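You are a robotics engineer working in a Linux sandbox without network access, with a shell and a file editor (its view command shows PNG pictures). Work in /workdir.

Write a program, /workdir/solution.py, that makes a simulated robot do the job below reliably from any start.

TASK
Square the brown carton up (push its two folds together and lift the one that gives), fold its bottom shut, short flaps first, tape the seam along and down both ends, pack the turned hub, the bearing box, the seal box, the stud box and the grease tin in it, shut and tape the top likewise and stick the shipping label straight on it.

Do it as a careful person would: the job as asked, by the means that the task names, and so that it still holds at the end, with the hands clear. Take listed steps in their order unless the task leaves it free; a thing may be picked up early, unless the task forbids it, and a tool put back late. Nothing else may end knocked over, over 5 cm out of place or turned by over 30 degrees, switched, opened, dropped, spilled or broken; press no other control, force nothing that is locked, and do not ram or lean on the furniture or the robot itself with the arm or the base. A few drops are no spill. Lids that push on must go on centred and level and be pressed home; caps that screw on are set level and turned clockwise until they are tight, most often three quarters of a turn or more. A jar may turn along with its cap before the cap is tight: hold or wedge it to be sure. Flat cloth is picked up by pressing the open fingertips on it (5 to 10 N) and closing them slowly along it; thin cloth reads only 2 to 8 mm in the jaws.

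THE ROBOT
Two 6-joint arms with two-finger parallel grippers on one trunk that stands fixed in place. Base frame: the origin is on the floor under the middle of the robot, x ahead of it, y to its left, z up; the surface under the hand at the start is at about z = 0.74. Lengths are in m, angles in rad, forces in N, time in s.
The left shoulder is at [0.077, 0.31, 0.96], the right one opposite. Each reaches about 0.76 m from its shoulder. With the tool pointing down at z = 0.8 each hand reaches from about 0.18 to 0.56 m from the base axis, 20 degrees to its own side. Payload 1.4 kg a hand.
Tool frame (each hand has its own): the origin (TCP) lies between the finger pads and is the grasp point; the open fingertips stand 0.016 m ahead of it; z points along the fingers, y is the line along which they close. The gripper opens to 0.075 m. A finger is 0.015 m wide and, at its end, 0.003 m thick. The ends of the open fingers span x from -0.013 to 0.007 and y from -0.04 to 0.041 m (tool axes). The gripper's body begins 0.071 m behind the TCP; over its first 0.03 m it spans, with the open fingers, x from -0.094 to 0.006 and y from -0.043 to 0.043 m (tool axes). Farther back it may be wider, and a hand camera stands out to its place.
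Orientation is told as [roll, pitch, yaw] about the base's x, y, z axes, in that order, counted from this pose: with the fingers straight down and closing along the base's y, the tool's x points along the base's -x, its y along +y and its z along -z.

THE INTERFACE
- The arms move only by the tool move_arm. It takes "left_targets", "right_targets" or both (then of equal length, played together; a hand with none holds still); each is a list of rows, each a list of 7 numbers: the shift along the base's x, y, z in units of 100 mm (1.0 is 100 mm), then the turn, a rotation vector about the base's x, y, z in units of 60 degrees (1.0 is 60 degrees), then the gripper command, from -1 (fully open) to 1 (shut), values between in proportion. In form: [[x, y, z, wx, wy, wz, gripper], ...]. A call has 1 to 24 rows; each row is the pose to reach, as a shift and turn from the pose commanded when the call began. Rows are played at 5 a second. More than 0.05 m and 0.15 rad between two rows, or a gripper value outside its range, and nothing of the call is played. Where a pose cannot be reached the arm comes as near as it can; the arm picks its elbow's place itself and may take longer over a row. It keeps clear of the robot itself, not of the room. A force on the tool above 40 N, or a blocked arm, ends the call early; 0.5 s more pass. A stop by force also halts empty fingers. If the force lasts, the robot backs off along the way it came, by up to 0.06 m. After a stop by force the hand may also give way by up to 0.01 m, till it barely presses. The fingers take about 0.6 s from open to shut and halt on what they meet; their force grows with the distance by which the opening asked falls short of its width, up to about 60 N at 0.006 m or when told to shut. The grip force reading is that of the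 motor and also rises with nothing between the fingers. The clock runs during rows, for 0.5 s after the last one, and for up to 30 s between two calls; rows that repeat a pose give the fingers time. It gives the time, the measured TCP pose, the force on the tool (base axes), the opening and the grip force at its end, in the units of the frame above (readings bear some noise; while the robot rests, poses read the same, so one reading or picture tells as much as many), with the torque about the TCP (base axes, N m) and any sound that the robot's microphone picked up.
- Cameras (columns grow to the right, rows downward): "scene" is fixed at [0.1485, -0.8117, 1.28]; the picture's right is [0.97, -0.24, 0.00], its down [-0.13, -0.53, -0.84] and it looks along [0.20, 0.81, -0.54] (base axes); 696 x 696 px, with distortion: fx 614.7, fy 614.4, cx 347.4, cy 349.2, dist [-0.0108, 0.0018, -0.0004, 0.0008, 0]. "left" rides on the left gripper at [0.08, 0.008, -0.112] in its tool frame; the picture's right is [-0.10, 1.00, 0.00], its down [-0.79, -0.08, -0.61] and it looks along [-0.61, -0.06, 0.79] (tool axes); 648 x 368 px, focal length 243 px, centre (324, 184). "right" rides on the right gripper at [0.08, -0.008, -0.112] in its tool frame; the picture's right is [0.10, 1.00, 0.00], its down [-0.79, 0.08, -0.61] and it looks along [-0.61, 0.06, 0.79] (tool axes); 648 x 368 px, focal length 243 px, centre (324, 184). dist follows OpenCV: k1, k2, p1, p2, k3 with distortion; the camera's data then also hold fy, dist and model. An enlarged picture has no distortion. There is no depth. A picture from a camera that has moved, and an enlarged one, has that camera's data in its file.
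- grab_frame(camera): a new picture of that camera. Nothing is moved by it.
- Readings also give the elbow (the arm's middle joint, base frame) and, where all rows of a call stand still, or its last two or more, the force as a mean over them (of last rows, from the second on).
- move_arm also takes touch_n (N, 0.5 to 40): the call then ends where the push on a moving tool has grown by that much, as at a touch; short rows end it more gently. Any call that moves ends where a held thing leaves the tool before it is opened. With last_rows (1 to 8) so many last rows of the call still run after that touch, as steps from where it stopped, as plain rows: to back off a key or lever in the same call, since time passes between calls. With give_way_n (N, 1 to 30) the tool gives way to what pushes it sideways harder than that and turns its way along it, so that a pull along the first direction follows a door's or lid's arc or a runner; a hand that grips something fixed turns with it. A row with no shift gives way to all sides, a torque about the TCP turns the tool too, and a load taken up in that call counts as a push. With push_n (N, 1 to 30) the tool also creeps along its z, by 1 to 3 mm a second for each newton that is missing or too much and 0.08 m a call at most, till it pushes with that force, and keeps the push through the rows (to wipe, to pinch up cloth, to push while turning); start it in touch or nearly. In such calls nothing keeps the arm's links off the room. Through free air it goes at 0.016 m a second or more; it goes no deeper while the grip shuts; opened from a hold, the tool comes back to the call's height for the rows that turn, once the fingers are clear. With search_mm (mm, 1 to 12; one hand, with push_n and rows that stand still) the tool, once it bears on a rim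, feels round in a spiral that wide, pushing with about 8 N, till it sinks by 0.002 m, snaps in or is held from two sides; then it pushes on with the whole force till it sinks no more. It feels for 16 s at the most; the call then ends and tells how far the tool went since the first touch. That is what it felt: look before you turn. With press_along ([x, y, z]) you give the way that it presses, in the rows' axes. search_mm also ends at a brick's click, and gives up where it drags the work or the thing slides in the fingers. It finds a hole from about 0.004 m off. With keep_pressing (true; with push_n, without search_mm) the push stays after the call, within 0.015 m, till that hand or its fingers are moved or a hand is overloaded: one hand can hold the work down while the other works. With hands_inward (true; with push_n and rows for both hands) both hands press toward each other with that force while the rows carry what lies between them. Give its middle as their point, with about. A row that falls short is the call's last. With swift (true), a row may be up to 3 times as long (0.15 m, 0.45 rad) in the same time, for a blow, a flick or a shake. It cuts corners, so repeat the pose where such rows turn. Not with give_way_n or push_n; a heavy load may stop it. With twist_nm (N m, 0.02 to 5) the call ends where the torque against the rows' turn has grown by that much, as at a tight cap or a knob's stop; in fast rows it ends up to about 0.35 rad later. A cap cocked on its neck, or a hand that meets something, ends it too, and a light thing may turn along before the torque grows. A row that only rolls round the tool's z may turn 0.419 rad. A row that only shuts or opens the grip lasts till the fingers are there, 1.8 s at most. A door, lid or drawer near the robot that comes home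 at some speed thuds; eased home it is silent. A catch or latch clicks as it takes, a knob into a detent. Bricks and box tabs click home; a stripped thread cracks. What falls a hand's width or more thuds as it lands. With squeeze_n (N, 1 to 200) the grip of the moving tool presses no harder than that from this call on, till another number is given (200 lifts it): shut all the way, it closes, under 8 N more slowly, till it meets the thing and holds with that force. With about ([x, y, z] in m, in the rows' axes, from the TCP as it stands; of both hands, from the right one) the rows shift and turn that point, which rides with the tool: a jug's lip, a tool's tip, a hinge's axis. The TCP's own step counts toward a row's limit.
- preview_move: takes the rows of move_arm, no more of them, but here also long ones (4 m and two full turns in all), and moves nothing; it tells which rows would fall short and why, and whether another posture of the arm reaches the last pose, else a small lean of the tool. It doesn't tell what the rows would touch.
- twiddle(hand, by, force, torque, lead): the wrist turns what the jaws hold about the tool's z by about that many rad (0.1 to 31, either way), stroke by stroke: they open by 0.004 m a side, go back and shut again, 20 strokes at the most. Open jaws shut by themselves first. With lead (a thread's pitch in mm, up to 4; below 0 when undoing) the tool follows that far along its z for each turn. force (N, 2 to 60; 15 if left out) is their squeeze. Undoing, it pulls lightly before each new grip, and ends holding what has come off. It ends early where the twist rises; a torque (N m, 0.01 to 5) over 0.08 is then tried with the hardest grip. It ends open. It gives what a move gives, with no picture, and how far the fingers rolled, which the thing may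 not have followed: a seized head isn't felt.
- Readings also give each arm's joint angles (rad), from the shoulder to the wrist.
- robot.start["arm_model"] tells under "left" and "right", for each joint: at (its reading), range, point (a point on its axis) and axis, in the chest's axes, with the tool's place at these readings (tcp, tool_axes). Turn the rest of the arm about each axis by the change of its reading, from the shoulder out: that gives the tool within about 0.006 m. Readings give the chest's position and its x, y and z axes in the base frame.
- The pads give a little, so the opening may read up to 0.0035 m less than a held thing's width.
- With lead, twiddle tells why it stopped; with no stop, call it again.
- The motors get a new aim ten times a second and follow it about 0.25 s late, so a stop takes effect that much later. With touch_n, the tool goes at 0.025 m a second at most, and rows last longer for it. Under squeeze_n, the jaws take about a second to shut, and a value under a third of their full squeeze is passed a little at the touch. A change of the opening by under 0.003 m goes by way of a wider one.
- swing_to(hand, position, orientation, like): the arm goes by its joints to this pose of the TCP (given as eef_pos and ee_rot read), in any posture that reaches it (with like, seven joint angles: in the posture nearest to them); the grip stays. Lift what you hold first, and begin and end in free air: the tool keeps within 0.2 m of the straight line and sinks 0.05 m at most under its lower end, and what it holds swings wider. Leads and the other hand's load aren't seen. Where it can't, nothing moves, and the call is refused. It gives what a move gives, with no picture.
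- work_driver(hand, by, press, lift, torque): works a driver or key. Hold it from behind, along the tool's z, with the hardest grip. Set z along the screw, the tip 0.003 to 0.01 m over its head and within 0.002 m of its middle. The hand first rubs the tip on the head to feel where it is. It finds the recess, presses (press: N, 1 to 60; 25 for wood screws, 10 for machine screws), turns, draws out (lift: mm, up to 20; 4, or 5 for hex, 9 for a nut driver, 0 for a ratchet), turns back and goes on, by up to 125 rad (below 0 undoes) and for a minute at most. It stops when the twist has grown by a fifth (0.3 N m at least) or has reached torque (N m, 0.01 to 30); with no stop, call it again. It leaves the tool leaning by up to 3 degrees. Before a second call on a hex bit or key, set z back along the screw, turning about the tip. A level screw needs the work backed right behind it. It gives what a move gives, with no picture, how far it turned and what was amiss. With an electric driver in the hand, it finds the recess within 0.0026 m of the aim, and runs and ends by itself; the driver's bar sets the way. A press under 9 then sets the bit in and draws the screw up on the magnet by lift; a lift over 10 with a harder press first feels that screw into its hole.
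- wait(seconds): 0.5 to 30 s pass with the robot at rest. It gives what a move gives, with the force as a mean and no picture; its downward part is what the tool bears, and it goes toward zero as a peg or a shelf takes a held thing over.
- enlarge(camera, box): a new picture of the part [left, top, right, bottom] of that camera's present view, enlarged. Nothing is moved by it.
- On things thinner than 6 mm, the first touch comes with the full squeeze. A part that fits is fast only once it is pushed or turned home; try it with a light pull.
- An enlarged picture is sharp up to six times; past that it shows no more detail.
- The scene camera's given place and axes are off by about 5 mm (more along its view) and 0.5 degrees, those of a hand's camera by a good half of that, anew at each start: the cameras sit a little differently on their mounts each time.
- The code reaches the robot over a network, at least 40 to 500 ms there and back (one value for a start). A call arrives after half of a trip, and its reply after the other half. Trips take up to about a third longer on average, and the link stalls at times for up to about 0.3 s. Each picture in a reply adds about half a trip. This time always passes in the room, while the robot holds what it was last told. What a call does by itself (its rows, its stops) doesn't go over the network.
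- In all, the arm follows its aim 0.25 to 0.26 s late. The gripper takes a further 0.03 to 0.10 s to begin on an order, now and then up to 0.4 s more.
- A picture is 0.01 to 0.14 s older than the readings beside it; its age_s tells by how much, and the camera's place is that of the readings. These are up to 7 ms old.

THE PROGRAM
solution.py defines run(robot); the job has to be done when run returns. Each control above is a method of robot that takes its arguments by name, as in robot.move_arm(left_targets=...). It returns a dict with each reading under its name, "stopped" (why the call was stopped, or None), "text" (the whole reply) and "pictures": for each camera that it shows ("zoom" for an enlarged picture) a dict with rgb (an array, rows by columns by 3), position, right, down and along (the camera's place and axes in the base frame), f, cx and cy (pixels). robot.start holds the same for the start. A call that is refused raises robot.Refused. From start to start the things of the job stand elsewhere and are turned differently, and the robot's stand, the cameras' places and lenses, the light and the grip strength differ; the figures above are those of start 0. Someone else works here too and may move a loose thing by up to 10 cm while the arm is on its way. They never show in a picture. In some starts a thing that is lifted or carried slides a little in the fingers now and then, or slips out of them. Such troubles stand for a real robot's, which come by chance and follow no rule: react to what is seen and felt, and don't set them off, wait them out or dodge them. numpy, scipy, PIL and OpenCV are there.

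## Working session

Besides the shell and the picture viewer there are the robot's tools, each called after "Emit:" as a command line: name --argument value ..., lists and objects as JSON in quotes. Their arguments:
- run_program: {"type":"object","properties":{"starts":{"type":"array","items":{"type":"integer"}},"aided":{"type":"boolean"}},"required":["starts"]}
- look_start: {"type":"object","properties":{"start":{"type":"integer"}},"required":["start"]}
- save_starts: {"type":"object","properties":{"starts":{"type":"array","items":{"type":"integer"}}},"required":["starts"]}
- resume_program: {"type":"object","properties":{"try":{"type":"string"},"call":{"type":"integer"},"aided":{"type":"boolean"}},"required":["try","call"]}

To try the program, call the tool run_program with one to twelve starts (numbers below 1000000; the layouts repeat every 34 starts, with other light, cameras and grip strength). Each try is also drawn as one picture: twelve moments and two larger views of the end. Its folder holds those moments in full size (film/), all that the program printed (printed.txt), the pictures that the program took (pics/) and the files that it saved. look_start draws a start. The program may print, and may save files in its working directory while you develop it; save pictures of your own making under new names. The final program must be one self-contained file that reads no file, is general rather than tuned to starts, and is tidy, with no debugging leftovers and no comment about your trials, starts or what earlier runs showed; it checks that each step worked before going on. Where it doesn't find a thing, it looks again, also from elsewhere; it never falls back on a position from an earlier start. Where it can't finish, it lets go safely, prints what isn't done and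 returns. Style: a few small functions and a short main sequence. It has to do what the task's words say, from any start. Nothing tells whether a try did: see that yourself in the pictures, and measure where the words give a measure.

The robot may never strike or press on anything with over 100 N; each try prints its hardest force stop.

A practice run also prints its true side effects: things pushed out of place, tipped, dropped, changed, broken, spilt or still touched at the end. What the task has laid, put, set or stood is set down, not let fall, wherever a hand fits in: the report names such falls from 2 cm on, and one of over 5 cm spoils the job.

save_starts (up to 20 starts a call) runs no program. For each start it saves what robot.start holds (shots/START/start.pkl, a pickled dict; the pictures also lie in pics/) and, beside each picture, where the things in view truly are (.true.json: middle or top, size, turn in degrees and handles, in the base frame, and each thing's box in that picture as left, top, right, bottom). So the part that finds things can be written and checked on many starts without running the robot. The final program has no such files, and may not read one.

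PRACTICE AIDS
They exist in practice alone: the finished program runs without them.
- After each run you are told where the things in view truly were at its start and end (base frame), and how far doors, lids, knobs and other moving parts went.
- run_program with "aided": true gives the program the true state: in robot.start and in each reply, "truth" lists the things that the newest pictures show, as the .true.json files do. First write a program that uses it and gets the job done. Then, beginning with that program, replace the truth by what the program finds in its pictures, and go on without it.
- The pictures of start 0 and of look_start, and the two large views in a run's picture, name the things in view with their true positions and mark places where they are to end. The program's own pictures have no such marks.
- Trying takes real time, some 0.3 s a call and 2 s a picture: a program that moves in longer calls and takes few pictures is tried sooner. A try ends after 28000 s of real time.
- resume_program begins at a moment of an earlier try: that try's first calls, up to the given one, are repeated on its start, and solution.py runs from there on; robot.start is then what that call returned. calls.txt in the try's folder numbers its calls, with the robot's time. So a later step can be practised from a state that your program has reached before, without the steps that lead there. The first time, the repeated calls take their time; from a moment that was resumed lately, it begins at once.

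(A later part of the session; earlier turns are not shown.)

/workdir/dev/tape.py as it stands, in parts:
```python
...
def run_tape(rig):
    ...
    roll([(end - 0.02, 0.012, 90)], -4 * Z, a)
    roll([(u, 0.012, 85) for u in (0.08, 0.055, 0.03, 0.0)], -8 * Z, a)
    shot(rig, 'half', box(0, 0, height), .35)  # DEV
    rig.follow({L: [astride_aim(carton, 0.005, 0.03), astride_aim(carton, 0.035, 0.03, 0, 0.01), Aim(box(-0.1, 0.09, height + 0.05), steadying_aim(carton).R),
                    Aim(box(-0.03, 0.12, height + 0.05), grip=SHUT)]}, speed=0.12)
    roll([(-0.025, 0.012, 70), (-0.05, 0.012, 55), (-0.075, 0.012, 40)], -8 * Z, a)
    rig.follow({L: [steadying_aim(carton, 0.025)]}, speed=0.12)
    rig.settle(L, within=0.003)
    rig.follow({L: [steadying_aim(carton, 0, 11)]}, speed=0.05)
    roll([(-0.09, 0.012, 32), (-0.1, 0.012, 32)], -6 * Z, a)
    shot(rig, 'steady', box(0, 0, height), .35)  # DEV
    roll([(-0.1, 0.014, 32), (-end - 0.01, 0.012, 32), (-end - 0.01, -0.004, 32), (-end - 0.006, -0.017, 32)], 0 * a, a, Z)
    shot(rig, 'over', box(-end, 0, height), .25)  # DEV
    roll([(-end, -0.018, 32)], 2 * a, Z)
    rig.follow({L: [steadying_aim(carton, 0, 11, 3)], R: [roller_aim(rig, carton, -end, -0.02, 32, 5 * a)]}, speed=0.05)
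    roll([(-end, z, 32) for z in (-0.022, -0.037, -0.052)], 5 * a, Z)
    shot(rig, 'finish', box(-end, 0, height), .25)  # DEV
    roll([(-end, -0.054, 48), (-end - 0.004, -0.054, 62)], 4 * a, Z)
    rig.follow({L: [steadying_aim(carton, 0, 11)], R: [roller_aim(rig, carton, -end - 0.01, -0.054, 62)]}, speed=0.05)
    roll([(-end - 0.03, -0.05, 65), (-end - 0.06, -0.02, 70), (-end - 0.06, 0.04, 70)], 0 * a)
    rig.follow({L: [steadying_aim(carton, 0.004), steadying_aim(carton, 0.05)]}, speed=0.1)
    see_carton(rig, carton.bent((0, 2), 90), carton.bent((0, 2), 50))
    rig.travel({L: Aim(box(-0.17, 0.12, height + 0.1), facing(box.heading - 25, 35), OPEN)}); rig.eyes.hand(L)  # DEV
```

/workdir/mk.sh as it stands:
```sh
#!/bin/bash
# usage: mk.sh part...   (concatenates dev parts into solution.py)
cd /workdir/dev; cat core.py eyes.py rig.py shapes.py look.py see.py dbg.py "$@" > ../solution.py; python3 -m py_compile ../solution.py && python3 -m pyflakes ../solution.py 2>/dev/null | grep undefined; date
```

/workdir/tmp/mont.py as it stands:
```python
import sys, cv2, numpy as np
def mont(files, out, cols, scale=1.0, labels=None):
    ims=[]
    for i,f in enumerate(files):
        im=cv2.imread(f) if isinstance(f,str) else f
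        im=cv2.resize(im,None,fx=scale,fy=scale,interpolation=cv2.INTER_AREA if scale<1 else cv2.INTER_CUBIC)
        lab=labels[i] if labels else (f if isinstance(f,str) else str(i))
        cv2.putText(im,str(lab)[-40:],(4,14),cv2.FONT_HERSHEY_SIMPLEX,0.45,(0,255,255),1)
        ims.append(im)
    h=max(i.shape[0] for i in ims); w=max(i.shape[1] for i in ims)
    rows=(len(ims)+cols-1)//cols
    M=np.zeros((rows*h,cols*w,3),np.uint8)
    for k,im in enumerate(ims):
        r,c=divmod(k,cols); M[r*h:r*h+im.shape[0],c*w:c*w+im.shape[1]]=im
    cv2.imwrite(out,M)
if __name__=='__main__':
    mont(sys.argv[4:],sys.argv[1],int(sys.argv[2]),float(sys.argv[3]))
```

```bash
cd /workdir; cat dev/shapes.py dev/see.py dev/plan.py dev/e1.py dev/dbg.py
```

```text
GOODS = {'turned hub': (0.052, 0.052, 0.03), 'bearing box': (0.052, 0.052, 0.02), 'seal box': (0.052, 0.052, 0.022),
         'stud box': (0.07, 0.042, 0.028), 'grease tin': (0.05, 0.05, 0.026)}
PAINT = {'stud box': 'yellow', 'seal box': 'green', 'bearing box': 'blue', 'grease tin': 'red', 'turned hub': 'grey'}
ROUND = ('turned hub', 'grease tin')
LONG, WIDE, HIGH, FLAP, BOARD = 0.21, 0.15, 0.092, 0.0755, 0.003
GUN_HEIGHT, LABEL_HEIGHT = 0.028, 0.075
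ORIGIN = Spot((0, 0), 0)


class Carton(namedtuple('Carton', 'spot standing wall flaps')):
    """Where the carton's middle is, whether it stands on an end, and the angles of its walls and flaps.

    The flaps go near, right, far, left: first those on top, or toward the robot while it lies, then the others."""

    def boards(self):
        sine, cosine = sincos(self.wall)
        long, short = LONG * X, WIDE * (cosine * X + sine * Z)
        corners = (0 * X, long, long + short, short) + 0.004 * max(cosine, 0) ** 2 * np.outer((0, 0, 1, 1), Z)
        boards = []
        for k, side in enumerate((long, short, -long, -short)):
            along, length, half = unit(side), np.linalg.norm(side), HIGH / 2 - 0.003 * (k % 2)
            inward = np.cross(along, Y)
            middle = corners[k] + (side - long - short) / 2
            boards.append(Block(middle, np.c_[along, Y, inward], vec(length / 2 + BOARD / 2, half, BOARD / 2)))
            for end, angle in ((-Y, self.flaps[k]), (Y, self.flaps[k + 4])):
                out = sincos(angle)[1] * end + sincos(angle)[0] * inward
                boards.append(Block(middle + half * end + out * FLAP / 2, np.c_[along, out, np.cross(along, out)],
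                                    vec(length / 2 - 0.002, FLAP / 2, BOARD / 2)))
        R, at = self.spot.R @ turn(X, -90 * self.standing), self.spot(0, 0, self.middle)
        return [Block(at + R @ board.at, R @ board.R, board.half) for board in boards]

    def solids(self):
        return [(cuboid(board), 'brown') for board in self.boards()]

    @property
    def middle(self):
        if not self.standing:
            return (WIDE * sincos(self.wall)[0] + BOARD) / 2
        return HIGH / 2 + (BOARD / 2 if self.flaps[4] > 45 else FLAP)

    @property
    def rim(self):
        return self.middle + HIGH / 2

    @property
    def base(self):
        """The spot of the wall on which it lies."""
        return self.spot.moved(-WIDE / 2 * sincos(self.wall)[1])

    def opened(self, wall):
        return self._replace(spot=self.base.moved(WIDE / 2 * sincos(wall)[1]), wall=wall)

    def hull(self):
        corners = (np.vstack([cuboid(board) for board in self.boards()]) - self.spot.at) @ self.spot.R
        low, high = corners.min(axis=0), corners.max(axis=0)
        return Block(self.spot(*(low + high) / 2), self.spot.R, (high - low) / 2)

    def variants(self):
        """The shapes that it may have taken."""
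        if not self.standing:
            return [self.opened(wall) for wall in (2, 15, 45, 75, 110)]
        return [self.bent((1, 3), short).bent((0, 2), long) for short, long in ((-35, 0), (0, 0), (50, 0), (88, 0), (90, 50), (90, 90))]

    def bent(self, which, angle):
        flaps = self.flaps.copy()
        flaps[list(which)] = angle
        return self._replace(flaps=flaps)


def flat_carton(base):
    return Carton(base, False, 90, np.zeros(8)).opened(2.0)


def good_solids(name, spot):
    if name == 'grease tin':
        return [(drum(spot, 0.025, 0.016, 0.026), 'red')]
    if name == 'turned hub':
        return [(drum(spot, 0.0265, 0.005, 0.009), 'thing'), (drum(spot, 0.0185, 0.009, 0.03), 'thing')]
    return [(cuboid(spot.block(GOODS[name])), 'thing')]


def gun_solids(at, R):
    """The tape gun with its middle at a point, its length along R's x and its roll's axis along R's z."""
    parts = [(drum(ORIGIN, 0.054, -0.022, 0.026, 0.037, 0.0085), 'brown'),
             (drum(ORIGIN, 0.036, 0.0262, 0.027, 0.037, 0.0085), 'red'),
             (drum(ORIGIN, 0.012, -0.023, 0.025, 0.1415, -0.0505), 'thing'),
             (cuboid(Block(ORIGIN(-0.09, -0.017, 0.001), ORIGIN.R, vec(0.063, 0.0095, 0.015))), 'red')]
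    return [(at + (points - ORIGIN.at) @ R.T, colour) for points, colour in parts]


def lying_gun(spot):
    return gun_solids(spot(0, 0, GUN_HEIGHT), spot.R)


def label_solids(spot):
    """The label, and the feeder that it juts out of."""
    return [(cuboid(Block(spot(0, 0, LABEL_HEIGHT), spot.R, vec(0.05, 0.032, 0.0003))), 'white'),
            (cuboid(spot.block((0.108, 0.11, 0.073), 0.035)), 'thing')]


LOOKOUTS = (((0.30, 0.22, 0.99, -5, 0, 0), (0.28, -0.52, 0.98, -15, 0, 0)),
            ((0.42, 0.16, 0.95, -65, 15, 0), (0.38, -0.42, 0.95, 60, 15, 0)),
            ((0.33, 0.02, 0.95, -35, 15, 35), (0.32, -0.30, 0.93, 0, 25, -30)),
            ((0.30, 0.30, 1.00, 0, 10, 0), (0.32, -0.06, 0.97, 25, 5, -10)))


def look_round(rig, up=0.0):
    """Views of the whole table from several sides; a hand that holds something stays where it is."""
    views = []
    for poses in LOOKOUTS:
        free = {arm: Aim(vec(*pose[:3]) + up * Z, facing(*pose[3:]), OPEN) for arm, pose in zip(rig.arms, poses) if not len(arm.held)}
        rig.travel(free)
        views += [rig.eyes.hand(arm) for arm in free]
    return views + [rig.eyes.fixed()]


def seek(rig, what, finder, at, arms):
    """What a finder makes of the views from here, or else of views from all round."""
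    found = finder([rig.eyes.close_up(at)] + [rig.eyes.hand(arm) for arm in arms])
    for up in (0.06, 0.1):
        if found is None:
            found = finder(look_round(rig, up))
    if found is None:
        raise Stuck(f'the {what} is not to be seen')
    return found


def note_carton(rig, carton):
    rig.carton, rig.blocks['carton'] = carton, carton.hull()
    check_carton(rig)  # DEV
    return carton


def see_carton(rig, *guesses):
    guesses = guesses or (rig.carton,)
    middle, loose = guesses[0].spot(0, 0, guesses[0].middle), np.any([guess.flaps[:4] != rig.carton.flaps[:4] for guess in guesses], axis=0)
    return note_carton(rig, seek(rig, 'carton', lambda views: find_carton(views, guesses, loose), middle, rig.arms))


def note_gun(rig, gun):
    rig.gun = gun
    rig.blocks.update(roll=gun.block((0.17, 0.125, 0.06), 0.068), handle=gun.block((0.14, 0.024, 0.046), -0.085, -0.017))
    check_spot(rig, 'red tape gun', gun)  # DEV
    return gun


def see_gun(rig, guess):
    finder = lambda views: find_gun(views, around(guess, 0.13, 0.015), guess.heading + np.arange(-45, 46, 15))
    return note_gun(rig, seek(rig, 'tape gun', finder, guess.at, [rig.right]))


def note_label(rig, label):
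    rig.label = label
    rig.blocks.update(feeder=label.block((0.115, 0.118, 0.076), 0.036), label=Block(label(-0.035, 0, 0.073), label.R, vec(0.017, 0.033, 0.006)))
    check_spot(rig, 'shipping label', label.moved(degrees=-90))  # DEV
    return label


def note_good(rig, name, spot):
    rig.goods[name], rig.blocks[name] = spot, spot.block(GOODS[name])
    check_spot(rig, name, spot)  # DEV
    return spot


def open_places(rig, places, but=()):
    """Those of the places that lie on the free table and on no known thing."""
    return clear_of(within(places, rig.low + 0.015, rig.high - 0.015), rig.others(('table', 'label', *but)))


def see_good(rig, name, guess, arm):
    def finder(views):
        places = around(guess, 0.13, 0.008) if len(views) < 4 else table_places(0.012)
        return find_good(views, name, open_places(rig, places, [name]))
    return note_good(rig, name, seek(rig, name, finder, guess.at, [arm]))


def take_stock(rig, views):
    """Set the cameras and arms right by the flat carton's outline and find all things; tells whether all were found."""
    carton, found = find_flat(views)
    log('flat q %.2f' % found.quality)  # DEV
    if found.quality < 0.55:
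        return False
    views = rig.eyes.learn(found.errors, views)
    rig.note(rig.reply)
    for arm in rig.arms:
        arm.reset(OPEN)
    gun = find_gun(views, table_places(0.02), range(-180, 180, 20))
    label = find_label(views, table_places(0.015), range(-45, 46, 15))
    if gun is None or label is None:
        return False
    note_carton(rig, carton), note_gun(rig, gun), note_label(rig, label)
    rig.low, rig.high = free_table(views, carton.spot, [carton.hull(), label.block((0.15, 0.12, 0.07), 0.02)])
    rig.blocks['table'] = Block(vec(rig.low[0] + 0.4, 0, TABLE - 0.1), np.eye(3), vec(0.4, 1, 0.1))
    rig.blocks['leaflet'] = Block(vec(rig.high[0] + 0.11, 0, TABLE + 0.14), np.eye(3), vec(0.1, 1, 0.14))
    log('table', rig.low, rig.high)  # DEV
    for name in PAINT:
        spot = find_good(views, name, open_places(rig, table_places(0.012), [name]))
        if spot is None:
            return False
        note_good(rig, name, spot)
    return True


def survey(rig):
    rig.goods = {}
    first = [rig.eyes.view(rig.robot.start['pictures'][name], arm) for name, arm in (('scene', None), ('left', rig.left), ('right', rig.right))]
    if not (take_stock(rig, first + look_round(rig)) or any(take_stock(rig, look_round(rig, up)) for up in (0.0, 0.04))):
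        raise Stuck('not all things of the job are to be seen')
    rig.gun_home = rig.gun


def near_spots(x, y, way, ways):
    """Spots round a favoured one, the nearest first."""
    spots = [Spot((x + dx, y + dy), way + by) for dx in np.arange(-0.04, 0.101, 0.02) for dy in np.arange(-0.16, 0.121, 0.02) for by in ways]
    return sorted(spots, key=Spot((x, y), way).off)


def room(rig, carton):
    """How far (dm) a carton stays from the things that remain in their places."""
    return 10 * clearance(carton.boards(), rig.others(('table', 'carton', *GOODS)))


def opening_station(rig):
    def eases(spot):
        yield 10 * (min(spot(0.018, -0.132)[0], spot(0.28, -0.03)[0]) - rig.low[0]) - 0.04
        yield from (room(rig, flat_carton(spot.moved(0, v)).opened(wall)) - 0.05 for wall, v in ((138, 0.02), (90, 0.02), (2, 0)))
        yield from (opening_hands(rig, spot.moved(0, v), gaping)[2] for gaping, v in ((True, 0.008), (False, 0)))
    return best_of(near_spots(max(rig.low[0] + 0.15, 0.43), -0.17, -90, (0, -10, 10, -20, -30)), eases, 0.07)


def plan(rig):
    edge=rig.low[0]
    stash={k:rig.blocks.pop(k) for k in GOODS}
    rig.S0,e=opening_station(rig); log('plan',rig.S0.at,rig.S0.heading,e)
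    rig.blocks.update(stash)
    rig.S1=Spot((max(edge+.13,.41),-.17),-85); rig.S2=Spot((max(edge+.12,.40),-.2),-50)
def ready(r):
    r.rest=gun_rest(r); move_gun(r,r.rest); plan(r)
def run(robot):
    run_steps(robot,[('survey',survey),('ready',ready),('square',lambda r:square(r,r.S0)),
      ('stand',lambda r:(carry(r,r.carton._replace(spot=r.S1,standing=True,wall=90),90,.025),bring(r,r.S1))),
      ('short',lambda r:fold_short(r)),('toS2',lambda r:bring(r,r.S2)),('long',fold_long),
      ('take',lambda r:(park(r,r.left),take_gun(r,REVERSED))),('hold',hold_flaps),('tape',run_tape),('lay',lambda r:(park(r,r.left),lay_gun(r,r.rest)))])


# ---- development only ----
import os, time, json, pickle, glob
np.set_printoptions(precision=3, suppress=True, linewidth=200)
_log = open('trace.txt', 'a')
TRUTH, SEEN = {}, []
def log(*a):
    print(*a, file=_log, flush=True)
def _trace(self, arm, reply):
    extra = [k + ':' + str(reply[k])[:80] for k in reply if not k.startswith(('left_', 'right_', 'chest')) and k not in ('truth', 'pictures', 'text', 'time', 'stopped') and 'joints allow' not in k and 'stop' not in k]
    f = lambda v, k=1: ','.join('%d' % round(x * k) for x in v)
    log(arm.name[0].upper(), 't%.0f' % reply['time'], 'at', f(arm.at, 1000), 'e', f(arm.at - arm.aim.at, 1000),
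        'd', f(np.degrees(rotvec(arm.R @ arm.aim.R.T))), 'F', f(arm.force), 'w%.1f' % (1000 * arm.width), 'c%d/%d' % (1000 * np.linalg.norm(arm.sent[0] - arm.p), np.degrees(np.linalg.norm(rotvec(arm.sent[1] @ arm.R.T)))), reply['stopped'] or '', *extra)
Rig.trace = _trace
def last_pic():
    return os.path.basename(max(glob.glob('pics/*.png') or ['-']))[:-4]
def start_no():
    return int(os.getcwd().rsplit('start', 1)[1].split('_')[0])
def wrap(d, p): return (d + p / 2) % p - p / 2
class Spy:
    def __init__(self, robot): self.r, self.start, self.Refused, self.t = robot, robot.start, robot.Refused, robot.start['time']
    def __getattr__(self, name):
        def call(**k):
            r = getattr(self.r, name)(**k); self.t = r.get('time', self.t)
            if name in ('move_arm',): TRUTH.clear()
            for t in r.get('truth') or []: TRUTH[t['name'].replace('brown carton ', '')] = t
            return r
        return call
_view = Eyes.view
def _view2(self, picture, holder=None):
    with open('views.pkl', 'ab') as f:
        pickle.dump((last_pic(), {k: v for k, v in picture.items() if k != 'rgb'}, holder and holder.name, {k: v for k, v in RIG.reply.items() if k.startswith(('left_', 'right_', 'time'))}, self.errors, [a.held for a in self.arms], getattr(RIG, 'carton', None) and (RIG.carton.spot.at, RIG.carton.spot.heading, *RIG.carton[1:]), dict(TRUTH)), f)
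    return _view(self, picture, holder)
Eyes.view = _view2
def nows():
    return ' '.join('%s=%d' % (''.join(w[0] for w in k.split()), round(v['now'])) for k, v in sorted(TRUTH.items()) if 'now' in v and abs(v['now']) > 2 and k not in ('back wall', 'right wall'))
def check_carton(rig):
    c, t = rig.carton, TRUTH.get('brown carton'); e = ''
    if t:
        sn, co = sincos(c.wall)
        front = c.base(0, 0) if not c.standing else c.spot(-.075 * co, -.0735 * sn) if c.flaps[4] < 45 else c.spot(0, .0735)
        e = 'err %d,%d,%.0f' % (*((front - t['centre']) @ c.spot.R * 1000)[:2].round(), wrap(c.spot.heading - t['yaw'], 180)) + (' tilt %s' % t.get('tilt') if abs(wrap(t.get('tilt', 0), 90)) > 2 else '')
    log('##', last_pic()[:3], '%.3f,%.3f,%.0f w%.0f' % (*c.spot.at[:2], c.spot.heading, c.wall), c.flaps[:4].round().astype(int), e, nows())
def check_spot(rig, name, s):
    t = TRUTH.get(name)
    log('#', name[:8], '%.3f,%.3f,%.0f' % (*s.at[:2], s.heading), 'err %d,%d,%.0f' % (*((s.at - t['centre']) * 1000)[:2].round(), wrap(s.heading - t['yaw'], 1 if name in ROUND else 90)) if t else '')
def shot(rig, tag, p, size=.45):
    rig.eyes.close_up(p, size); log('shot', last_pic()[:3], tag, nows())
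def freeze(v):
    return ('Spot', v.at, v.heading) if isinstance(v, Spot) else (type(v).__name__, *map(freeze, v)) if isinstance(v, tuple) and hasattr(v, '_fields') else {k: freeze(x) for k, x in v.items()} if isinstance(v, dict) else ('v', v)
def thaw(v):
    return {k: thaw(x) for k, x in v.items()} if isinstance(v, dict) else v[1] if v[0] == 'v' else Spot(*v[1:]) if v[0] == 'Spot' else globals()[v[0]](*map(thaw, v[1:]))
def checkpoint(rig, k, name):
    rig.note(rig.robot.wait(seconds=0.5))
    state = {n: freeze(v) for n, v in vars(rig).items() if n not in ('robot', 'left', 'right', 'arms', 'reply', 'eyes')}
    pickle.dump((name, state, rig.eyes.errors, [{n: freeze(v) for n, v in vars(a).items()} for a in rig.arms], rig.start0), open('/workdir/ckpt/%d_%.2f.pkl' % (start_no(), rig.robot.t), 'wb'))
    log('=====', name, 't=%.2f' % rig.robot.t, 'cpu %.0f' % time.process_time(), time.strftime('%T'))
def resumed(robot):
    global RIG
    s = robot.start
    if s['time'] < 1:
        RIG = Rig(Spy(robot)); RIG.start0 = {k: v for k, v in s.items() if k != 'truth'}
        pickle.dump(RIG.start0, open('start.pkl', 'wb'))
        return RIG, None
    f = min(glob.glob('/workdir/ckpt/%d_*.pkl' % start_no()), key=lambda f: abs(float(f.split('_')[-1][:-4]) - s['time']))
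    name, state, errors, arms, start0 = pickle.load(open(f, 'rb')); log('resume', f, name, s['time'])
    spy = Spy(robot); spy.start = start0; pickle.dump(start0, open('start.pkl', 'wb'))
    RIG = rig = Rig(spy); rig.eyes.learn(errors, [])
    for n, v in state.items(): setattr(rig, n, thaw(v))
    for a, d in zip(rig.arms, arms): vars(a).update({n: thaw(v) for n, v in d.items()})
    rig.note(s)
    return rig, name
def run_steps(robot, steps):
    rig, name = resumed(robot)
    names = [n for n, _ in steps]
    for k, (n, step) in list(enumerate(steps))[names.index(name) if name else 0:]:
        if k and n != name: checkpoint(rig, k, n)
        try: step(rig)
        except Exception as e:
            import traceback; log('note FAIL', n, repr(e), [(f.name, f.lineno) for f in traceback.extract_tb(e.__traceback__)][2:]); print('FAIL', n, repr(e)[:100]); return
    checkpoint(rig, 99, 'end')
```

```bash
cd /workdir; cat dev/eyes.py dev/look.py
```

```text
TABLE_TINT = vec(-0.185, 0.225)
Fit = namedtuple('Fit', 'numbers spread quality errors moves')
CAMERA_DOUBT = np.r_[np.tile([0.012, 0.015, 0.02, 0.04, 0.03, 0.05] + [0.003] * 3 + [0.0015] * 3 + [0.004] * 3, 2), [0.006] * 3, [0.009] * 3]
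CUBE = np.array([(x, y, z) for x in (-1, 1) for y in (-1, 1) for z in (-1, 1)], float)
BALL = np.array([v / np.linalg.norm(v) for v in np.mgrid[-1:2, -1:2, -1:2].reshape(3, -1).T if v.any()])
FINGER = np.array([(0.008, -0.002, 0.019), (-0.012, -0.002, 0.019), (0.008, 0.005, 0.019), (0.008, -0.002, -0.07),
                   (0.008, 0.028, -0.05), (-0.075, -0.002, -0.065), (-0.075, 0.03, -0.065)])
PALM = Block(vec(-0.044, 0, -0.085), np.eye(3), vec(0.052, 0.056, 0.018))


def ramp(value, low, high):
    return np.clip((value - low) / (high - low), 0, 1)


def cuboid(block):
    return block.at + (CUBE * block.half) @ block.R.T


def drum(spot, radius, low, high, u=0.0, v=0.0):
    """The corners of an upright cylinder."""
    return np.array([spot(u + radius * c, v + radius * s, z) for s, c in map(sincos, range(0, 360, 20)) for z in (low, high)])


class View(Camera):
    """A picture sorted by colour, with the part that the robot leaves open and the ways its camera may be off."""

    def __init__(self, picture, pivot, basis, doubt):
        super().__init__(picture)
        self.pivot, self.basis, self.doubt = pivot, basis, np.repeat(doubt, 3)
        logs = np.log(cv2.GaussianBlur(self.rgb.astype(np.float32), (0, 0), 0.6) + 4)
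        self.light, tint = logs.mean(axis=2), logs[..., ::2] - logs[..., 1:2]
        bluish = (np.abs(tint - TABLE_TINT) < 0.11).all(axis=2) & (self.light > 3.8)
        if bluish.mean() > 0.02:
            tint = tint + TABLE_TINT - np.median(tint[bluish], axis=0)
        self.light -= np.median(self.light[bluish]) if bluish.mean() > 0.02 else 4.6
        self.tint, self.maps, self.open = tint, {}, np.pad(np.ones_like(self.light)[3:-3, 3:-3], 3)

    def hide(self, points):
        """Leave out what lies behind the hull of these points."""
        points = points[(points - self.at) @ self.R[:, 2] > 0.02]
        if len(points) > 2:
            cv2.fillConvexPoly(self.open, cv2.convexHull(self.project(points).astype(np.int32)), 0)

    def share(self, colour):
        """How surely each pixel has this colour."""
        if colour not in self.maps:
            self.maps[colour] = COLOURS[colour](*np.moveaxis(self.tint, 2, 0), self.light).astype(np.float32)
        return self.maps[colour]

    def sees(self, points):
        return sample(self.open, self.project(points)) * ((points - self.at) @ self.R[:, 2] > 0.03)

    def moved(self, by):
        view, R = copy(self), Rot.from_rotvec(by[3:]).as_matrix()
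        view.at, view.R, view.pivot = self.pivot + R @ (self.at - self.pivot) + by[:3], R @ self.R, self.pivot + by[:3]
        return view


def hued(hue, spread, strength):
    def share(red, blue, light):
        off = np.abs((np.degrees(np.arctan2(blue, red)) - hue + 180) % 360 - 180)
        return ramp(off, spread + 6, spread - 6) * ramp(np.hypot(red, blue), 0.6 * strength, 1.4 * strength)
    return share


def table_like(red, blue, light):
    return ramp(np.hypot(red - 1.1 * TABLE_TINT[0], blue - 1.1 * TABLE_TINT[1]), 0.24, 0.12)


COLOURS = {'brown': hued(-52, 22, 0.18), 'red': hued(-5, 20, 0.45), 'yellow': hued(-80, 10, 0.5),
           'green': hued(-145, 25, 0.3), 'blue': hued(130, 20, 0.58), 'table': table_like,
           'thing': lambda *pixel: 1 - table_like(*pixel),
           'white': lambda red, blue, light: ramp(np.hypot(red, blue), 0.22, 0.12) * ramp(light, 0.15, 0.5),
           'grey': lambda red, blue, light: ramp(np.hypot(red, blue), 0.2, 0.1) * ramp(light, -0.7, -0.4),
           'dark': lambda red, blue, light: ramp(light, -0.05, -0.4)}


def first_hits(eye, rays, hulls):
    """Which hull each ray meets first (-1 for none), and how far along it."""
    depths = np.full((len(hulls) + 1, len(rays)), 1e3)
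    for k, hull in enumerate(hulls):
        slope = rays @ hull.equations[:, :3].T + 1e-12
        depth = -(hull.equations @ np.r_[eye, 1]) / slope
        enter, leave = np.where(slope < 0, depth, 0).max(axis=1), np.where(slope > 0, depth, 1e3).min(axis=1)
        depths[k + 1] = np.where(np.maximum(enter, 0) < leave, enter, 2e3)
    return depths.argmin(axis=0) - 1, depths.min(axis=0)


def contour(view, solids, hulls, spacing=0.006):
    """Points on the visible outlines of solids: as mixes of all corners, with pixel, normal and what lies to each side."""
    corners = np.vstack([points for points, _ in solids])
    rows, first = [], 0
    for k, hull in enumerate(hulls):
        front = hull.equations @ np.r_[view.at, 1] > 0
        for face, side in zip(*np.nonzero(front[:, None] & ~front[hull.neighbors])):
            i, j = np.delete(hull.simplices[face], side) + first
            if np.cross(corners[i] - view.at, corners[j] - view.at) @ (hull.points.mean(axis=0) - view.at) < 0:
                i, j = j, i
            count = int(np.linalg.norm(corners[i] - corners[j]) / spacing + 0.3)
            rows += [(k, i, j, (step + 0.5) / count) for step in range(count)]
        first += len(hull.points)
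    own, i, j, part = np.reshape(rows, (-1, 4)).T
    mix = np.eye(len(corners))[i.astype(int)] * (1 - part[:, None]) + np.eye(len(corners))[j.astype(int)] * part[:, None]
    points = mix @ corners
    pixel = view.project(points)
    along = view.project(points + 0.01 * (corners[j.astype(int)] - corners[i.astype(int)])) - pixel
    normal = along[:, ::-1] * (1, -1) / (np.linalg.norm(along, axis=1, keepdims=True) + 1e-9)
    seen = view.sees(points) > 0.5
    if not seen.any():
        return mix[seen], pixel[seen], normal[seen], own[seen], own[seen]
    mix, pixel, normal, own = mix[seen], pixel[seen], normal[seen], own[seen]
    inner, near = first_hits(view.at, view.rays(pixel - 0.05 * normal), hulls)
    outer, far = first_hits(view.at, view.rays(pixel + 2.5 * normal), hulls)
    colours = np.array([colour for _, colour in solids] + ['none'])
    seen = (inner == own) & (far > near + np.where(colours[inner] == colours[outer], 0.012, -0.001))
    return mix[seen], pixel[seen], normal[seen], inner[seen], outer[seen]


def sample(image, pixels):
    return map_coordinates(image, (pixels[..., 1], pixels[..., 0]), order=1, mode='nearest', prefilter=False)


def find_edges(view, solids, hulls, reach):
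    """For points on the outlines, where the picture has the edge that belongs there, and how clearly."""
    mix, pixel, normal, inner, outer = contour(view, solids, hulls)
    if not len(mix):
        return mix, pixel, normal, np.zeros(0)
    steps = np.arange(-reach - 3, reach + 3.1, 0.5)
    lines = pixel[:, None] + steps[:, None] * normal[:, None]
    drop = lambda values: uniform_filter1d(values[:, :-6] - values[:, 6:], 5, axis=1)
    colours = np.array([colour for _, colour in solids] + ['none'])
    clear = 0.6 * ramp(np.abs(drop(sample(view.light, lines))), 0.03, 0.3) * (reach < 7)
    for colour in set(colours[inner]):
        outline = (colours[inner] == colour) & (colours[outer] != colour)
        if outline.any():
            clear[outline] = drop(sample(view.share(colour), lines[outline]))
    clear, steps = clear * sample(view.open, lines)[:, 3:-3], steps[3:-3]
    best = (clear * (1 - 0.35 * np.abs(steps / reach))).argmax(axis=1)
    peak = np.maximum(clear - 0.7 * clear[np.arange(len(best)), best, None], 0) * (np.abs(steps - steps[best, None]) < 2.6)
    offset = peak @ steps / (peak.sum(axis=1) + 1e-9)
    return mix, pixel + offset[:, None] * normal, normal, ramp(clear[np.arange(len(best)), best], 0.15, 0.6)


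def fit(views, model, guess, doubt, reaches=(20, 12, 6, 4, 3), shared=0.0):
    """Adjust a model's numbers, and the cameras, till its outlines lie on the edges in the pictures.

    Gives the numbers, their spread, the share of the outline that was found and the cameras' shared errors."""
    count = len(guess)
    lift = np.hstack([np.vstack([view.basis for view in views]) * shared,
                      np.diag(np.concatenate([view.doubt for view in views]))]).reshape(len(views), 6, -1)
    x = np.zeros(count + lift.shape[2])
    for reach in reaches:
        numbers, moves = guess + doubt * x[:count], lift @ x[count:]
        solids = model(numbers)
        hulls = [ConvexHull(points) for points, _ in solids]
        edges = [find_edges(view.moved(move), solids, hulls, reach) for view, move in zip(views, moves)]
        clear = np.concatenate([edge[3] for edge in edges])

        def misses(solids, moves):
            corners = np.vstack([points for points, _ in solids])
            return np.concatenate([((view.moved(move).project(mix @ corners) - found) * normal).sum(axis=1)
                                   for view, move, (mix, found, normal, _) in zip(views, moves, edges)])

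        miss = misses(solids, moves)
        by_number = [(misses(model(numbers + step), moves) - miss) * 100 for step in np.diag(doubt) / 100]
        by_move = [(misses(solids, moves + step) - miss) * 1e4 for step in np.eye(6) / 1e4]
        by_move = np.einsum('kn,nkj->jn', by_move, np.repeat(lift, [len(edge[3]) for edge in edges], axis=0))
        slope, step = np.vstack([*by_number, by_move]), np.zeros(len(x))
        for width in np.geomspace(reach, reach / 4, 6):
            weight = clear / (1 + ((miss + step @ slope) / width) ** 2) ** 2 / (2 + reach ** 2 / 4)
            spread = np.linalg.inv((slope * weight) @ slope.T + np.eye(len(x)))
            step = -spread @ ((slope * weight) @ miss + x)
        x = x + step
    slack = [max(2, 0.002 * view.K[0, 0] / np.linalg.norm(solids[0][0][0] - view.at)) for view in views]
    found = clear * (np.abs(miss + step @ slope) < np.repeat(slack, [len(edge[3]) for edge in edges]))
    return Fit(guess + doubt * x[:count], doubt * np.sqrt(np.diag(spread)[:count]), found.sum() / (len(found) + 10),
               shared * x[count:count + len(CAMERA_DOUBT)], lift @ x[count:])


class Eyes:
    """The three cameras, with what is known of their errors: each arm's joints and mount, and the fixed one's place."""

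    def __init__(self, robot, arms):
        self.robot, self.arms, self.errors = robot, arms, np.zeros(len(CAMERA_DOUBT))
        self.usual = {arm: arm.levers(arm.solve(vec(0.38, arm.shoulder[1] / 2, 0.88), facing(0, 10))[0])[0] for arm in arms}
        self.scene = Camera(robot.start['pictures']['scene'])

    def view(self, picture, holder=None):
        basis, at = np.zeros((6, len(self.errors))), np.array(picture['position'], float)
        if holder:
            (pivot, R), (shifts, turns), none = holder.told, holder.levers(holder.q), np.zeros((3, 3))
            first = 15 * self.arms.index(holder)
            basis[:, first:first + 15] = np.block([[shifts - self.usual[holder], np.eye(3), R, np.cross(R.T, pivot - at).T],
                                                   [turns, none, none, R]])
            view = View(picture, pivot, basis, vec(0.0015, 0.006) * (1 + 0.5 * holder.load[0] + 0.3 * np.linalg.norm(holder.aim.push)))
            for side in (1, -1):
                view.hide(pivot + (FINGER * (1, side, 1) + side * holder.width / 2 * Y) @ R.T)
            view.hide(pivot + cuboid(PALM) @ R.T)
        else:
            basis[:, 30:] = np.eye(6)
            view = View(picture, at, basis, (0.0005, 0.0005))
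        view = view.moved(basis @ self.errors)
        for arm in self.arms:
            balls = arm.held if arm is holder else arm.balls(arm.q, jaws(arm.width))
            for ball in np.c_[arm.p + balls[:, :3] @ arm.R.T, balls[:, 3]] if arm is holder else balls:
                view.hide(ball[:3] + 1.1 * ball[3] * BALL)
        return view

    def hand(self, arm):
        return self.view(self.robot.grab_frame(camera=arm.name)['pictures'][arm.name], arm)

    def fixed(self):
        return self.view(self.robot.grab_frame(camera='scene')['pictures']['scene'])

    def close_up(self, at, size=0.5):
        """The fixed camera's view of a place, enlarged."""
        whole = vec(*self.scene.rgb.shape[1::-1])
        half = np.minimum(whole / whole.max() * size / 2 * self.scene.K[0, 0] / np.linalg.norm(at - self.scene.at), whole / 2)
        middle = np.clip(self.scene.project(at), half, whole - half)
        box = [int(v) for v in (*(middle - half), *(middle + half))]
        return self.view(self.robot.enlarge(camera='scene', box=box)['pictures']['zoom'])

    def learn(self, errors, views):
        """Take over newly found errors; gives the views set right."""
        self.errors = self.errors + errors
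        for k, arm in enumerate(self.arms):
            arm.offset = self.errors[15 * k:15 * k + 6]
            arm.shift = self.errors[15 * k + 6:15 * k + 9] - self.usual[arm] @ arm.offset
        return [view.moved(view.basis @ errors) for view in views]
def ring(radius, z, count=8):
    return np.array([ORIGIN(radius * c, radius * s, z) for s, c in map(sincos, np.arange(count) * 360 / count)])


def inside(solids):
    """A few points well within each solid, with its colour."""
    few = lambda points: points[::2] if len(points) == 8 else points[1::6]
    return [(0.7 * few(points) + 0.3 * points.mean(axis=0), colour) for points, colour in solids]


def coloured(views, points, colour):
    """How surely these points have a colour, by all views that show them."""
    total = seen = 0.0
    for view in views:
        weight = view.sees(points)
        total, seen = total + weight * sample(view.share(colour), view.project(points)), seen + weight
    return total / (seen + 0.3)


def search(views, probes, places, headings):
    """The spot, of these places and headings, at which most probes (points and their colour) are right, and its score."""
    scores = [np.mean([np.log(0.05 + coloured(views, places[:, None] + (points - ORIGIN.at) @ turn(Z, way).T, colour).mean(axis=1))
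                       for points, colour in probes], axis=0) for way in headings]
    k, j = np.unravel_index(np.argmax(scores), np.shape(scores))
    return Spot(places[j], headings[k]), float(np.exp(scores[k][j]))


def around(spot, reach, step):
    """Places on the table round a spot."""
    shifts = np.arange(-round(reach / step), round(reach / step) + 1) * step
    return spot.at + np.array([(x, y, 0) for x in shifts for y in shifts if np.hypot(x, y) <= reach + step / 2])


def table_places(step):
    return np.array([(x, y, TABLE) for x in np.arange(0.2, 0.78, step) for y in np.arange(-0.8, 0.52, step)])


def clear_of(places, blocks):
    """The places that lie on none of these blocks."""
    for at, R, half in blocks:
        places = places[(np.abs((places - at) @ R)[:, :2] > half[:2] + 0.015).any(axis=1)]
    return places


def find(views, probes, solids, places, headings, turns=(0,)):
    """Where a thing stands: its colours lead to it and its outline has to fit. None if it is not seen."""
    for _ in range(4):
        start, score = search(views, probes, places, headings)
        start, score = search(views, probes, around(start, 0.012, 0.004), start.heading + vec(-7, 0, 7)[:len(headings)])
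        found = max((fit(views, lambda x: solids(Spot(x, x[2])), vec(*start.at[:2], start.heading + by),
                         vec(0.02, 0.02, 20), (10, 6, 4, 3, 3)) for by in turns), key=lambda found: found.quality)
        log('find', found.numbers, 'score %.2f q %.2f' % (score, found.quality))  # DEV
        if score > 0.35 and found.quality > 0.4:
            return Spot(found.numbers, found.numbers[2])
        places = clear_of(places, [start.block((0.03, 0.03, 0.03))])
    return None


def find_good(views, name, places):
    height = GOODS[name][2]
    rim = ring(0.015, height) if name in ROUND else np.vstack([ring(0.026, height), ring(0.024, 0.006)])
    probes = [(rim, PAINT[name]), (ring(0.014, height), 'thing')] + [(ring(0.045, 0), 'table')] * (name == 'turned hub')
    turns = [0] if name in ROUND else range(0, 180 if name == 'stud box' else 90, 30)
    return find(views, probes, lambda spot: good_solids(name, spot), places, [0], turns)


def find_gun(views, places, headings):
    probes = inside(lying_gun(ORIGIN))[1::2] + [(ring(0.046, 0.054) + (0.037, 0.0085, 0), 'brown')]
    return find(views, probes, lying_gun, places, headings)


def find_label(views, places, headings):
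    paper = np.array([ORIGIN(u, v, LABEL_HEIGHT) for u in (-0.04, 0.0, 0.04) for v in (-0.024, 0.024)])
    beside = np.array([ORIGIN(u, v, 0.07) for u, v in ((0, -0.043), (0, 0.043), (0.04, -0.043), (0.04, 0.043), (0.065, 0))])
    return find(views, [(paper, 'white'), (beside, 'dark')], label_solids, places, headings)


def free_table(views, flat, things):
    """The least and greatest x and y of the table in front of the leaflet."""
    xs, ys = np.arange(0.15, 0.85, 0.004), np.arange(-0.95, 0.65, 0.01)
    places = np.array([[(x, y, TABLE) for y in ys] for x in xs])
    bare = np.all([(np.abs((places - at) @ R)[..., :2] > half[:2] + 0.01).any(axis=2) for at, R, half in things], axis=0)
    blue, near = coloured(views, places, 'table'), bare & (np.abs(ys - flat.at[1] - 0.05) < 0.35)
    rows = (blue * near).sum(axis=1) / near.sum(axis=1)
    edge = xs[np.argmax(rows[3:] - rows[:-3]) + 2]
    white = ((coloured(views, places, 'white') > 0.5) & near).sum(axis=1)
    sides = ys[blue[(xs > edge) & (xs < edge + 0.3)].mean(axis=0) > 0.3]
    return vec(edge, sides.min()), vec(min(xs[(white > 5) & (xs > edge + 0.25)], default=0.85), sides.max())


def within(places, low, high):
    return places[((places[:, :2] > low) & (places[:, :2] < high)).all(axis=1)]


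def find_flat(views):
    """The flat carton, and what its outline tells of the cameras' errors."""
    flat = flat_carton(ORIGIN)._replace(spot=ORIGIN)
    spot, _ = search(views, [(np.vstack([points for points, _ in inside(flat.solids())])[::2], 'brown')],
                     table_places(0.025), range(-135, -44, 15))
    found = fit(views, lambda x: flat._replace(spot=Spot(x, x[2])).solids(), vec(*spot.at[:2], spot.heading),
                vec(0.03, 0.03, 15), (36, 26, 18, 12, 8, 5, 3, 3), CAMERA_DOUBT)
    return flat._replace(spot=Spot(found.numbers, found.numbers[2])), found


def fit_carton(views, carton, loose=True):
    """The carton adjusted to the pictures, and the share of its outline that they show."""
    made = lambda x: carton._replace(spot=Spot(x, x[2]), wall=max(x[3], 0.5), flaps=np.r_[x[4:], carton.flaps[4:]])
    found = fit(views, lambda x: made(x).solids(), vec(*carton.spot.at[:2], carton.spot.heading, carton.wall, *carton.flaps[:4]),
                vec(0.02, 0.02, 10, 10, *np.where(loose * carton.standing, [20] * 4, 1.5)), (24, 16, 10, 6, 4, 3))
    return made(found.numbers), found.quality


def find_carton(views, guesses, loose):
    """The guess that fits best; if none does, the carton is sought farther afield. None if it is not seen."""
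    carton, quality = max((fit_carton(views, guess, loose) for guess in guesses), key=lambda found: found[1])
    log('carton q %.2f' % quality)  # DEV
    if quality < 0.6:
        points = np.vstack([points for points, _ in inside(carton._replace(spot=ORIGIN).solids())])[::2]
        spot = search(views, [(points, 'brown')], around(guesses[0].spot, 0.13, 0.015),
                      guesses[0].spot.heading + np.arange(-30, 31, 10))[0]
        carton, quality = max([(carton, quality)] + [fit_carton(views, guess._replace(spot=spot), loose) for guess in guesses]
                              + [fit_carton(views, guess) for guess in guesses[0].variants()],
                              key=lambda found: found[1])
        log('carton sought q %.2f' % quality)  # DEV
    return carton if quality > 0.45 else None
```

```bash
cd /workdir; ls runs/051*/pics | tail -12; tail -32 runs/051*/trace.txt | cut -c1-170
```

```text
279_zoom.json
279_zoom.png
280_left.json
280_left.png
281_right.json
281_right.png
296_zoom.json
296_zoom.png
306_zoom.json
306_zoom.png
311_zoom.json
311_zoom.png
gun [1. 1. 8.] [1. 1. 2.] rip
shot 296 half bbf=90 fbf=90 lbf=90 lw=88 rbf=90
L t440 at 465,-102,960 e -3,0,1 d 0,0,1 F -3,3,0 w0.0 c5/1 
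R t443 at 376,-184,918 e -5,2,-4 d -1,1,-1 F 1,0,5 w21.8 c23/4  heard:rip
gun [-30.  -2.   8.] [1. 1. 5.] rip
R t445 at 363,-169,918 e -2,-2,-4 d -1,1,-1 F 0,0,4 w21.8 c19/3  heard:rip
gun [-50.  -3.   8.] [0. 1. 4.] rip
R t448 at 350,-145,918 e 2,4,-3 d -1,1,-1 F 1,-1,2 w21.8 c11/3  heard:rip, rip
gun [-77.   4.   9.] [1. 0. 2.] rip, rip
L t449 at 433,-184,934 e 0,2,-1 d 1,0,0 F -2,2,0 w0.0 c10/2 
L t453 at 438,-187,913 e 4,0,4 d 0,0,1 F 1,-1,11 w0.0 c101/18 
R t454 at 340,-132,918 e 2,6,-3 d 0,0,0 F 0,0,0 w21.8 c12/3  heard:rip
gun [-93.   5.   9.] [-0.  0.  0.] rip
R t456 at 333,-128,918 e 1,2,-4 d 0,0,0 F 0,-1,0 w21.8 c13/3 
gun [-101.    2.    8.] [ 1. -1. -0.] 
shot 306 steady bbf=90 fbf=90 lbf=90 lw=88 rbf=90
R t458 at 335,-132,929 e 4,-2,6 d -1,-1,0 F 1,1,-4 w21.8 c22/2 
gun [-96.   2.  20.] [-1.  1. -4.] 
R t459 at 314,-109,925 e 2,0,3 d 0,-1,0 F 0,-2,-4 w21.8 c18/1 
gun [-127.    1.   15.] [ 1. -1. -4.] 
R t460 at 313,-108,909 e 1,1,4 d 0,-1,0 F 0,1,-4 w21.8 c14/1 
gun [-129.    1.   -0.] [-1.  1. -4.] 
R t461 at 314,-111,893 e -1,1,1 d 0,-1,0 F 0,0,-4 w21.8 c14/2 
gun [-126.   -0.  -16.] [-0.  0. -4.] 
shot 311 over bbf=90 fbf=90 lbf=90 lw=88 rbf=90
R t463 at 318,-118,892 e -2,-2,1 d 0,-1,-1 F -2,3,-5 w21.8 c14/5 
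gun [-118.   -3.  -17.] [-4.  1. -5.] 
L t465 at 432,-194,925 e -2,-7,16 d -3,-1,-2 F 0,0,-1 w0.0 c124/24 stopped in row 2 (left hand): the arm was blocked (hand on something outside); the commanded pose is no
R t465 at 315,-107,876 e -4,9,-14 d 2,1,0 F 0,0,-3 w21.8 c30/14 stopped in row 2 (left hand): the arm was blocked (hand on something outside); the commanded pose is now t
L t466 at 430,-193,924 e 0,0,0 d 0,0,0 F -1,1,0 w0.0 c11/2 
R t467 at 310,-106,862 e 0,0,0 d 0,0,0 F 0,-1,-3 w21.8 c15/2 
note FAIL tape Upset('stopped in row 2 (left hand): the arm was blocked (hand on something outside); the commanded pose is now the measured one') [('follow', 590), ('play
```

```bash
cd /workdir; sed -i 's/steadying_aim(carton, 0, 11, 3)/steadying_aim(carton, 0, 8, 2)/; s/steadying_aim(carton, 0, 11)/steadying_aim(carton, 0, 8)/g' dev/tape.py; ./mk.sh box.py tape.py plan.py e1.py
```

```text
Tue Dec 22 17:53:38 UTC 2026
```

Emit:
resume_program --try "050_start41" --call 238 --aided true

```text
start 41: the program ran to its end; ended at 515 s after 65 calls; force stops 0; side effects: none; picture: runs/052_start41/film.png
truly, at the start (base frame, m): brown carton middle [0.45, -0.125, 0.742], turned -90.0 degrees; turned hub middle [0.49, 0.199, 0.755], turned 74.0 degrees; brown carton inside top [0.41, -0.125, 0.818], turned -90.0 degrees; bearing box middle [0.346, 0.024, 0.75], turned 169.0 degrees; seal box middle [0.321, 0.172, 0.751], turned 34.0 degrees; stud box middle [0.478, 0.04, 0.754], turned -144.0 degrees; grease tin middle [0.338, 0.253, 0.753], turned -25.0 degrees; shipping label middle [0.568, 0.11, 0.815], turned -90.0 degrees; brown carton left bottom flap middle [0.37, -0.095, 0.748], turned to 0.0 degrees (shut 90.0, open 0.0); brown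 carton front bottom flap middle [0.366, -0.125, 0.742], turned to 0.0 degrees (shut 90.0, open 0.0); brown carton back bottom flap middle [0.366, -0.275, 0.751], turned to 0.0 degrees (shut 90.0, open 0.0); brown carton left wall middle [0.45, -0.095, 0.748], turned to 2.0 degrees (shut 90.0, open 0.0); brown carton right bottom flap middle [0.37, -0.305, 0.744], turned to -0.0 degrees (shut 90.0, open 0.0); brown carton back wall middle [0.45, -0.275, 0.751], turned to 178.0 degrees (shut 90.0, open 0.0); brown carton right wall middle [0.45, -0.305, 0.744], turned to 2.0 degrees (shut 90.0, open 0.0); brown carton left top flap middle [0.53, -0.095, 0.748], turned to 0.0 degrees (shut 90.0, open 0.0)
truly, at the end (base frame, m): brown carton middle [0.349, -0.263, 0.861], turned -45.0 degrees; brown carton inside top [0.404, -0.209, 0.901], turned -45.0 degrees; bearing box middle [0.346, 0.024, 0.75], turned 169.0 degrees; seal box middle [0.321, 0.172, 0.751], turned 34.0 degrees; grease tin middle [0.338, 0.253, 0.753], turned -25.0 degrees; red tape gun middle [0.371, -0.695, 0.769], turned 18.0 degrees
truly, parts that move: brown carton left bottom flap turns from 90 (shut) to 0 (open) degrees: 0 at the start, 0 to 90 on the way, 90 at the end; brown carton front bottom flap turns from 90 (shut) to 0 (open) degrees: 0 at the start, 0 to 90.3 on the way, 90.2 at the end; brown carton back bottom flap turns from 90 (shut) to 0 (open) degrees: 0 at the start, 0 to 90.3 on the way, 90.3 at the end; brown carton left wall turns from 90 (shut) to 0 (open) degrees: 2 at the start, 2 to 88.3 on the way, 88.3 at the end; brown carton right bottom flap turns from 90 (shut) to 0 (open) degrees: -0 at the start, -0 to 90 on the way, 90 at the end; brown carton back wall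 turns from 90 (shut) to 0 (open) degrees: 178 at the start, 91.7 to 178 on the way, 91.7 at the end; brown carton right wall turns from 90 (shut) to 0 (open) degrees: 2 at the start, 2 to 88.3 on the way, 88.3 at the end; brown carton left top flap turns from 90 (shut) to 0 (open) degrees: 0 at the start, 0 to 0 on the way, 0 at the end
```

```bash
cd /workdir; tail -36 runs/052*/trace.txt | cut -c1-150; ls runs/052*/pics | tail -14 | grep png
```

```text
R t466 at 326,-127,875 e 7,-11,2 d -3,-2,-2 F -4,1,-2 w21.8 c18/9 
gun [-106.   -2.  -35.] [-3. -2. -2.] 
R t467 at 327,-126,858 e 8,-10,1 d -3,-2,-2 F -3,1,-3 w21.8 c18/9 
gun [-106.   -1.  -51.] [-3. -2. -3.] 
shot 318 finish bbf=90 fbf=90 lbf=90 lw=88 rbf=90
R t470 at 330,-124,851 e 11,-8,-5 d -3,-2,-1 F -2,2,-5 w21.8 c21/6 
gun [-105.    3.  -59.] [-2.  0. -5.] 
R t472 at 330,-119,855 e 13,-6,0 d -2,-3,-1 F -5,2,-6 w21.8 c27/6  heard:snap
gun [-110.    6.  -54.] [-4. -3. -6.] snap
L t474 at 436,-189,915 e 2,-3,6 d -1,-1,0 F -1,0,9 w0.3 c75/13 
R t474 at 317,-105,852 e 4,4,-3 d 0,-1,0 F 0,-2,-5 w21.8 c31/4 
R t475 at 303,-93,854 e 4,1,-5 d -1,-1,0 F 0,-1,-6 w21.8 c33/5 
gun [-147.    3.  -55.] [ 1. -1. -6.] 
R t477 at 281,-72,884 e 2,0,-5 d 0,-1,0 F 0,0,-5 w21.8 c32/5 
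gun [-177.    1.  -25.] [ 0. -0. -5.] 
R t479 at 281,-73,944 e 2,-2,-6 d 0,-1,0 F 0,-1,-5 w21.8 c32/5 
gun [-176.   -0.   34.] [ 1. -0. -5.] 
L t481 at 433,-187,953 e -1,-1,-7 d 0,0,0 F 2,-1,-1 w0.3 c13/2 
carton q 0.70
## 329 0.405,-0.215,-45 w88 [90 87 84 89] err 3,0,-0 bbf=90 fbf=90 lbf=90 lw=88 rbf=90
L t487 at 371,6,1014 e -3,4,4 d 0,0,0 F 2,-1,2 w74.8 c8/3 
===== lay t=488.50 cpu 2 17:55:25
L t491 at 360,361,1021 e 0,1,1 d -1,0,-1 F 0,0,1 w74.8 c3/4 
R t497 at 533,-261,1005 e -11,19,0 d -2,0,4 F -2,2,-6 w21.8 c20/4 
R t502 at 518,-703,841 e -2,-4,3 d 0,0,0 F -2,4,-5 w21.8 c25/4 
R t504 at 519,-703,788 e -1,-3,5 d 0,0,0 F 0,1,-3 w21.8 c23/4 
R t505 at 519,-699,782 e -1,0,-1 d 0,0,0 F 1,-3,-4 w21.8 c25/4 
R t506 at 520,-697,778 e 0,2,-5 d 0,0,0 F 1,-3,-5 w21.8 c29/4 
R t507 at 520,-698,781 e 0,1,-2 d 0,0,0 F 0,-1,-4 w21.8 c30/5 
R t508 at 522,-700,777 e 1,-1,9 d -1,0,0 F 0,1,-2 w21.8 c21/4 
R t509 at 321,-735,768 e 0,-1,6 d 0,0,0 F 0,-2,2 w21.8 c7/1 
R t511 at 320,-735,768 e 0,-1,6 d 0,0,0 F 0,-1,0 w75.1 c7/1 
R t513 at 320,-732,840 e -1,1,-2 d 0,0,0 F -1,5,-1 w75.1 c7/1 
find [ 0.37  -0.699 18.942] score 0.45 q 0.53
# red tape 0.370,-0.699,19 err -1,-4,1
===== end t=515.30 cpu 2 17:55:49
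318_zoom.png
326_zoom.png
328_left.png
329_right.png
331_left.png
345_zoom.png
346_right.png
```

```bash
cd /workdir; P=runs/052_start41/pics; python3 tmp/mont.py tmp/m1.png 2 0.9 $P/318_zoom.png $P/326_zoom.png $P/328_left.png $P/331_left.png; ls runs/052_start41/film
```

```text
00_411s.png
01_411s.png
02_433s.png
03_433s.png
04_457s.png
05_457s.png
06_481s.png
07_481s.png
08_507s.png
09_507s.png
10_515s.png
11_515s.png
```

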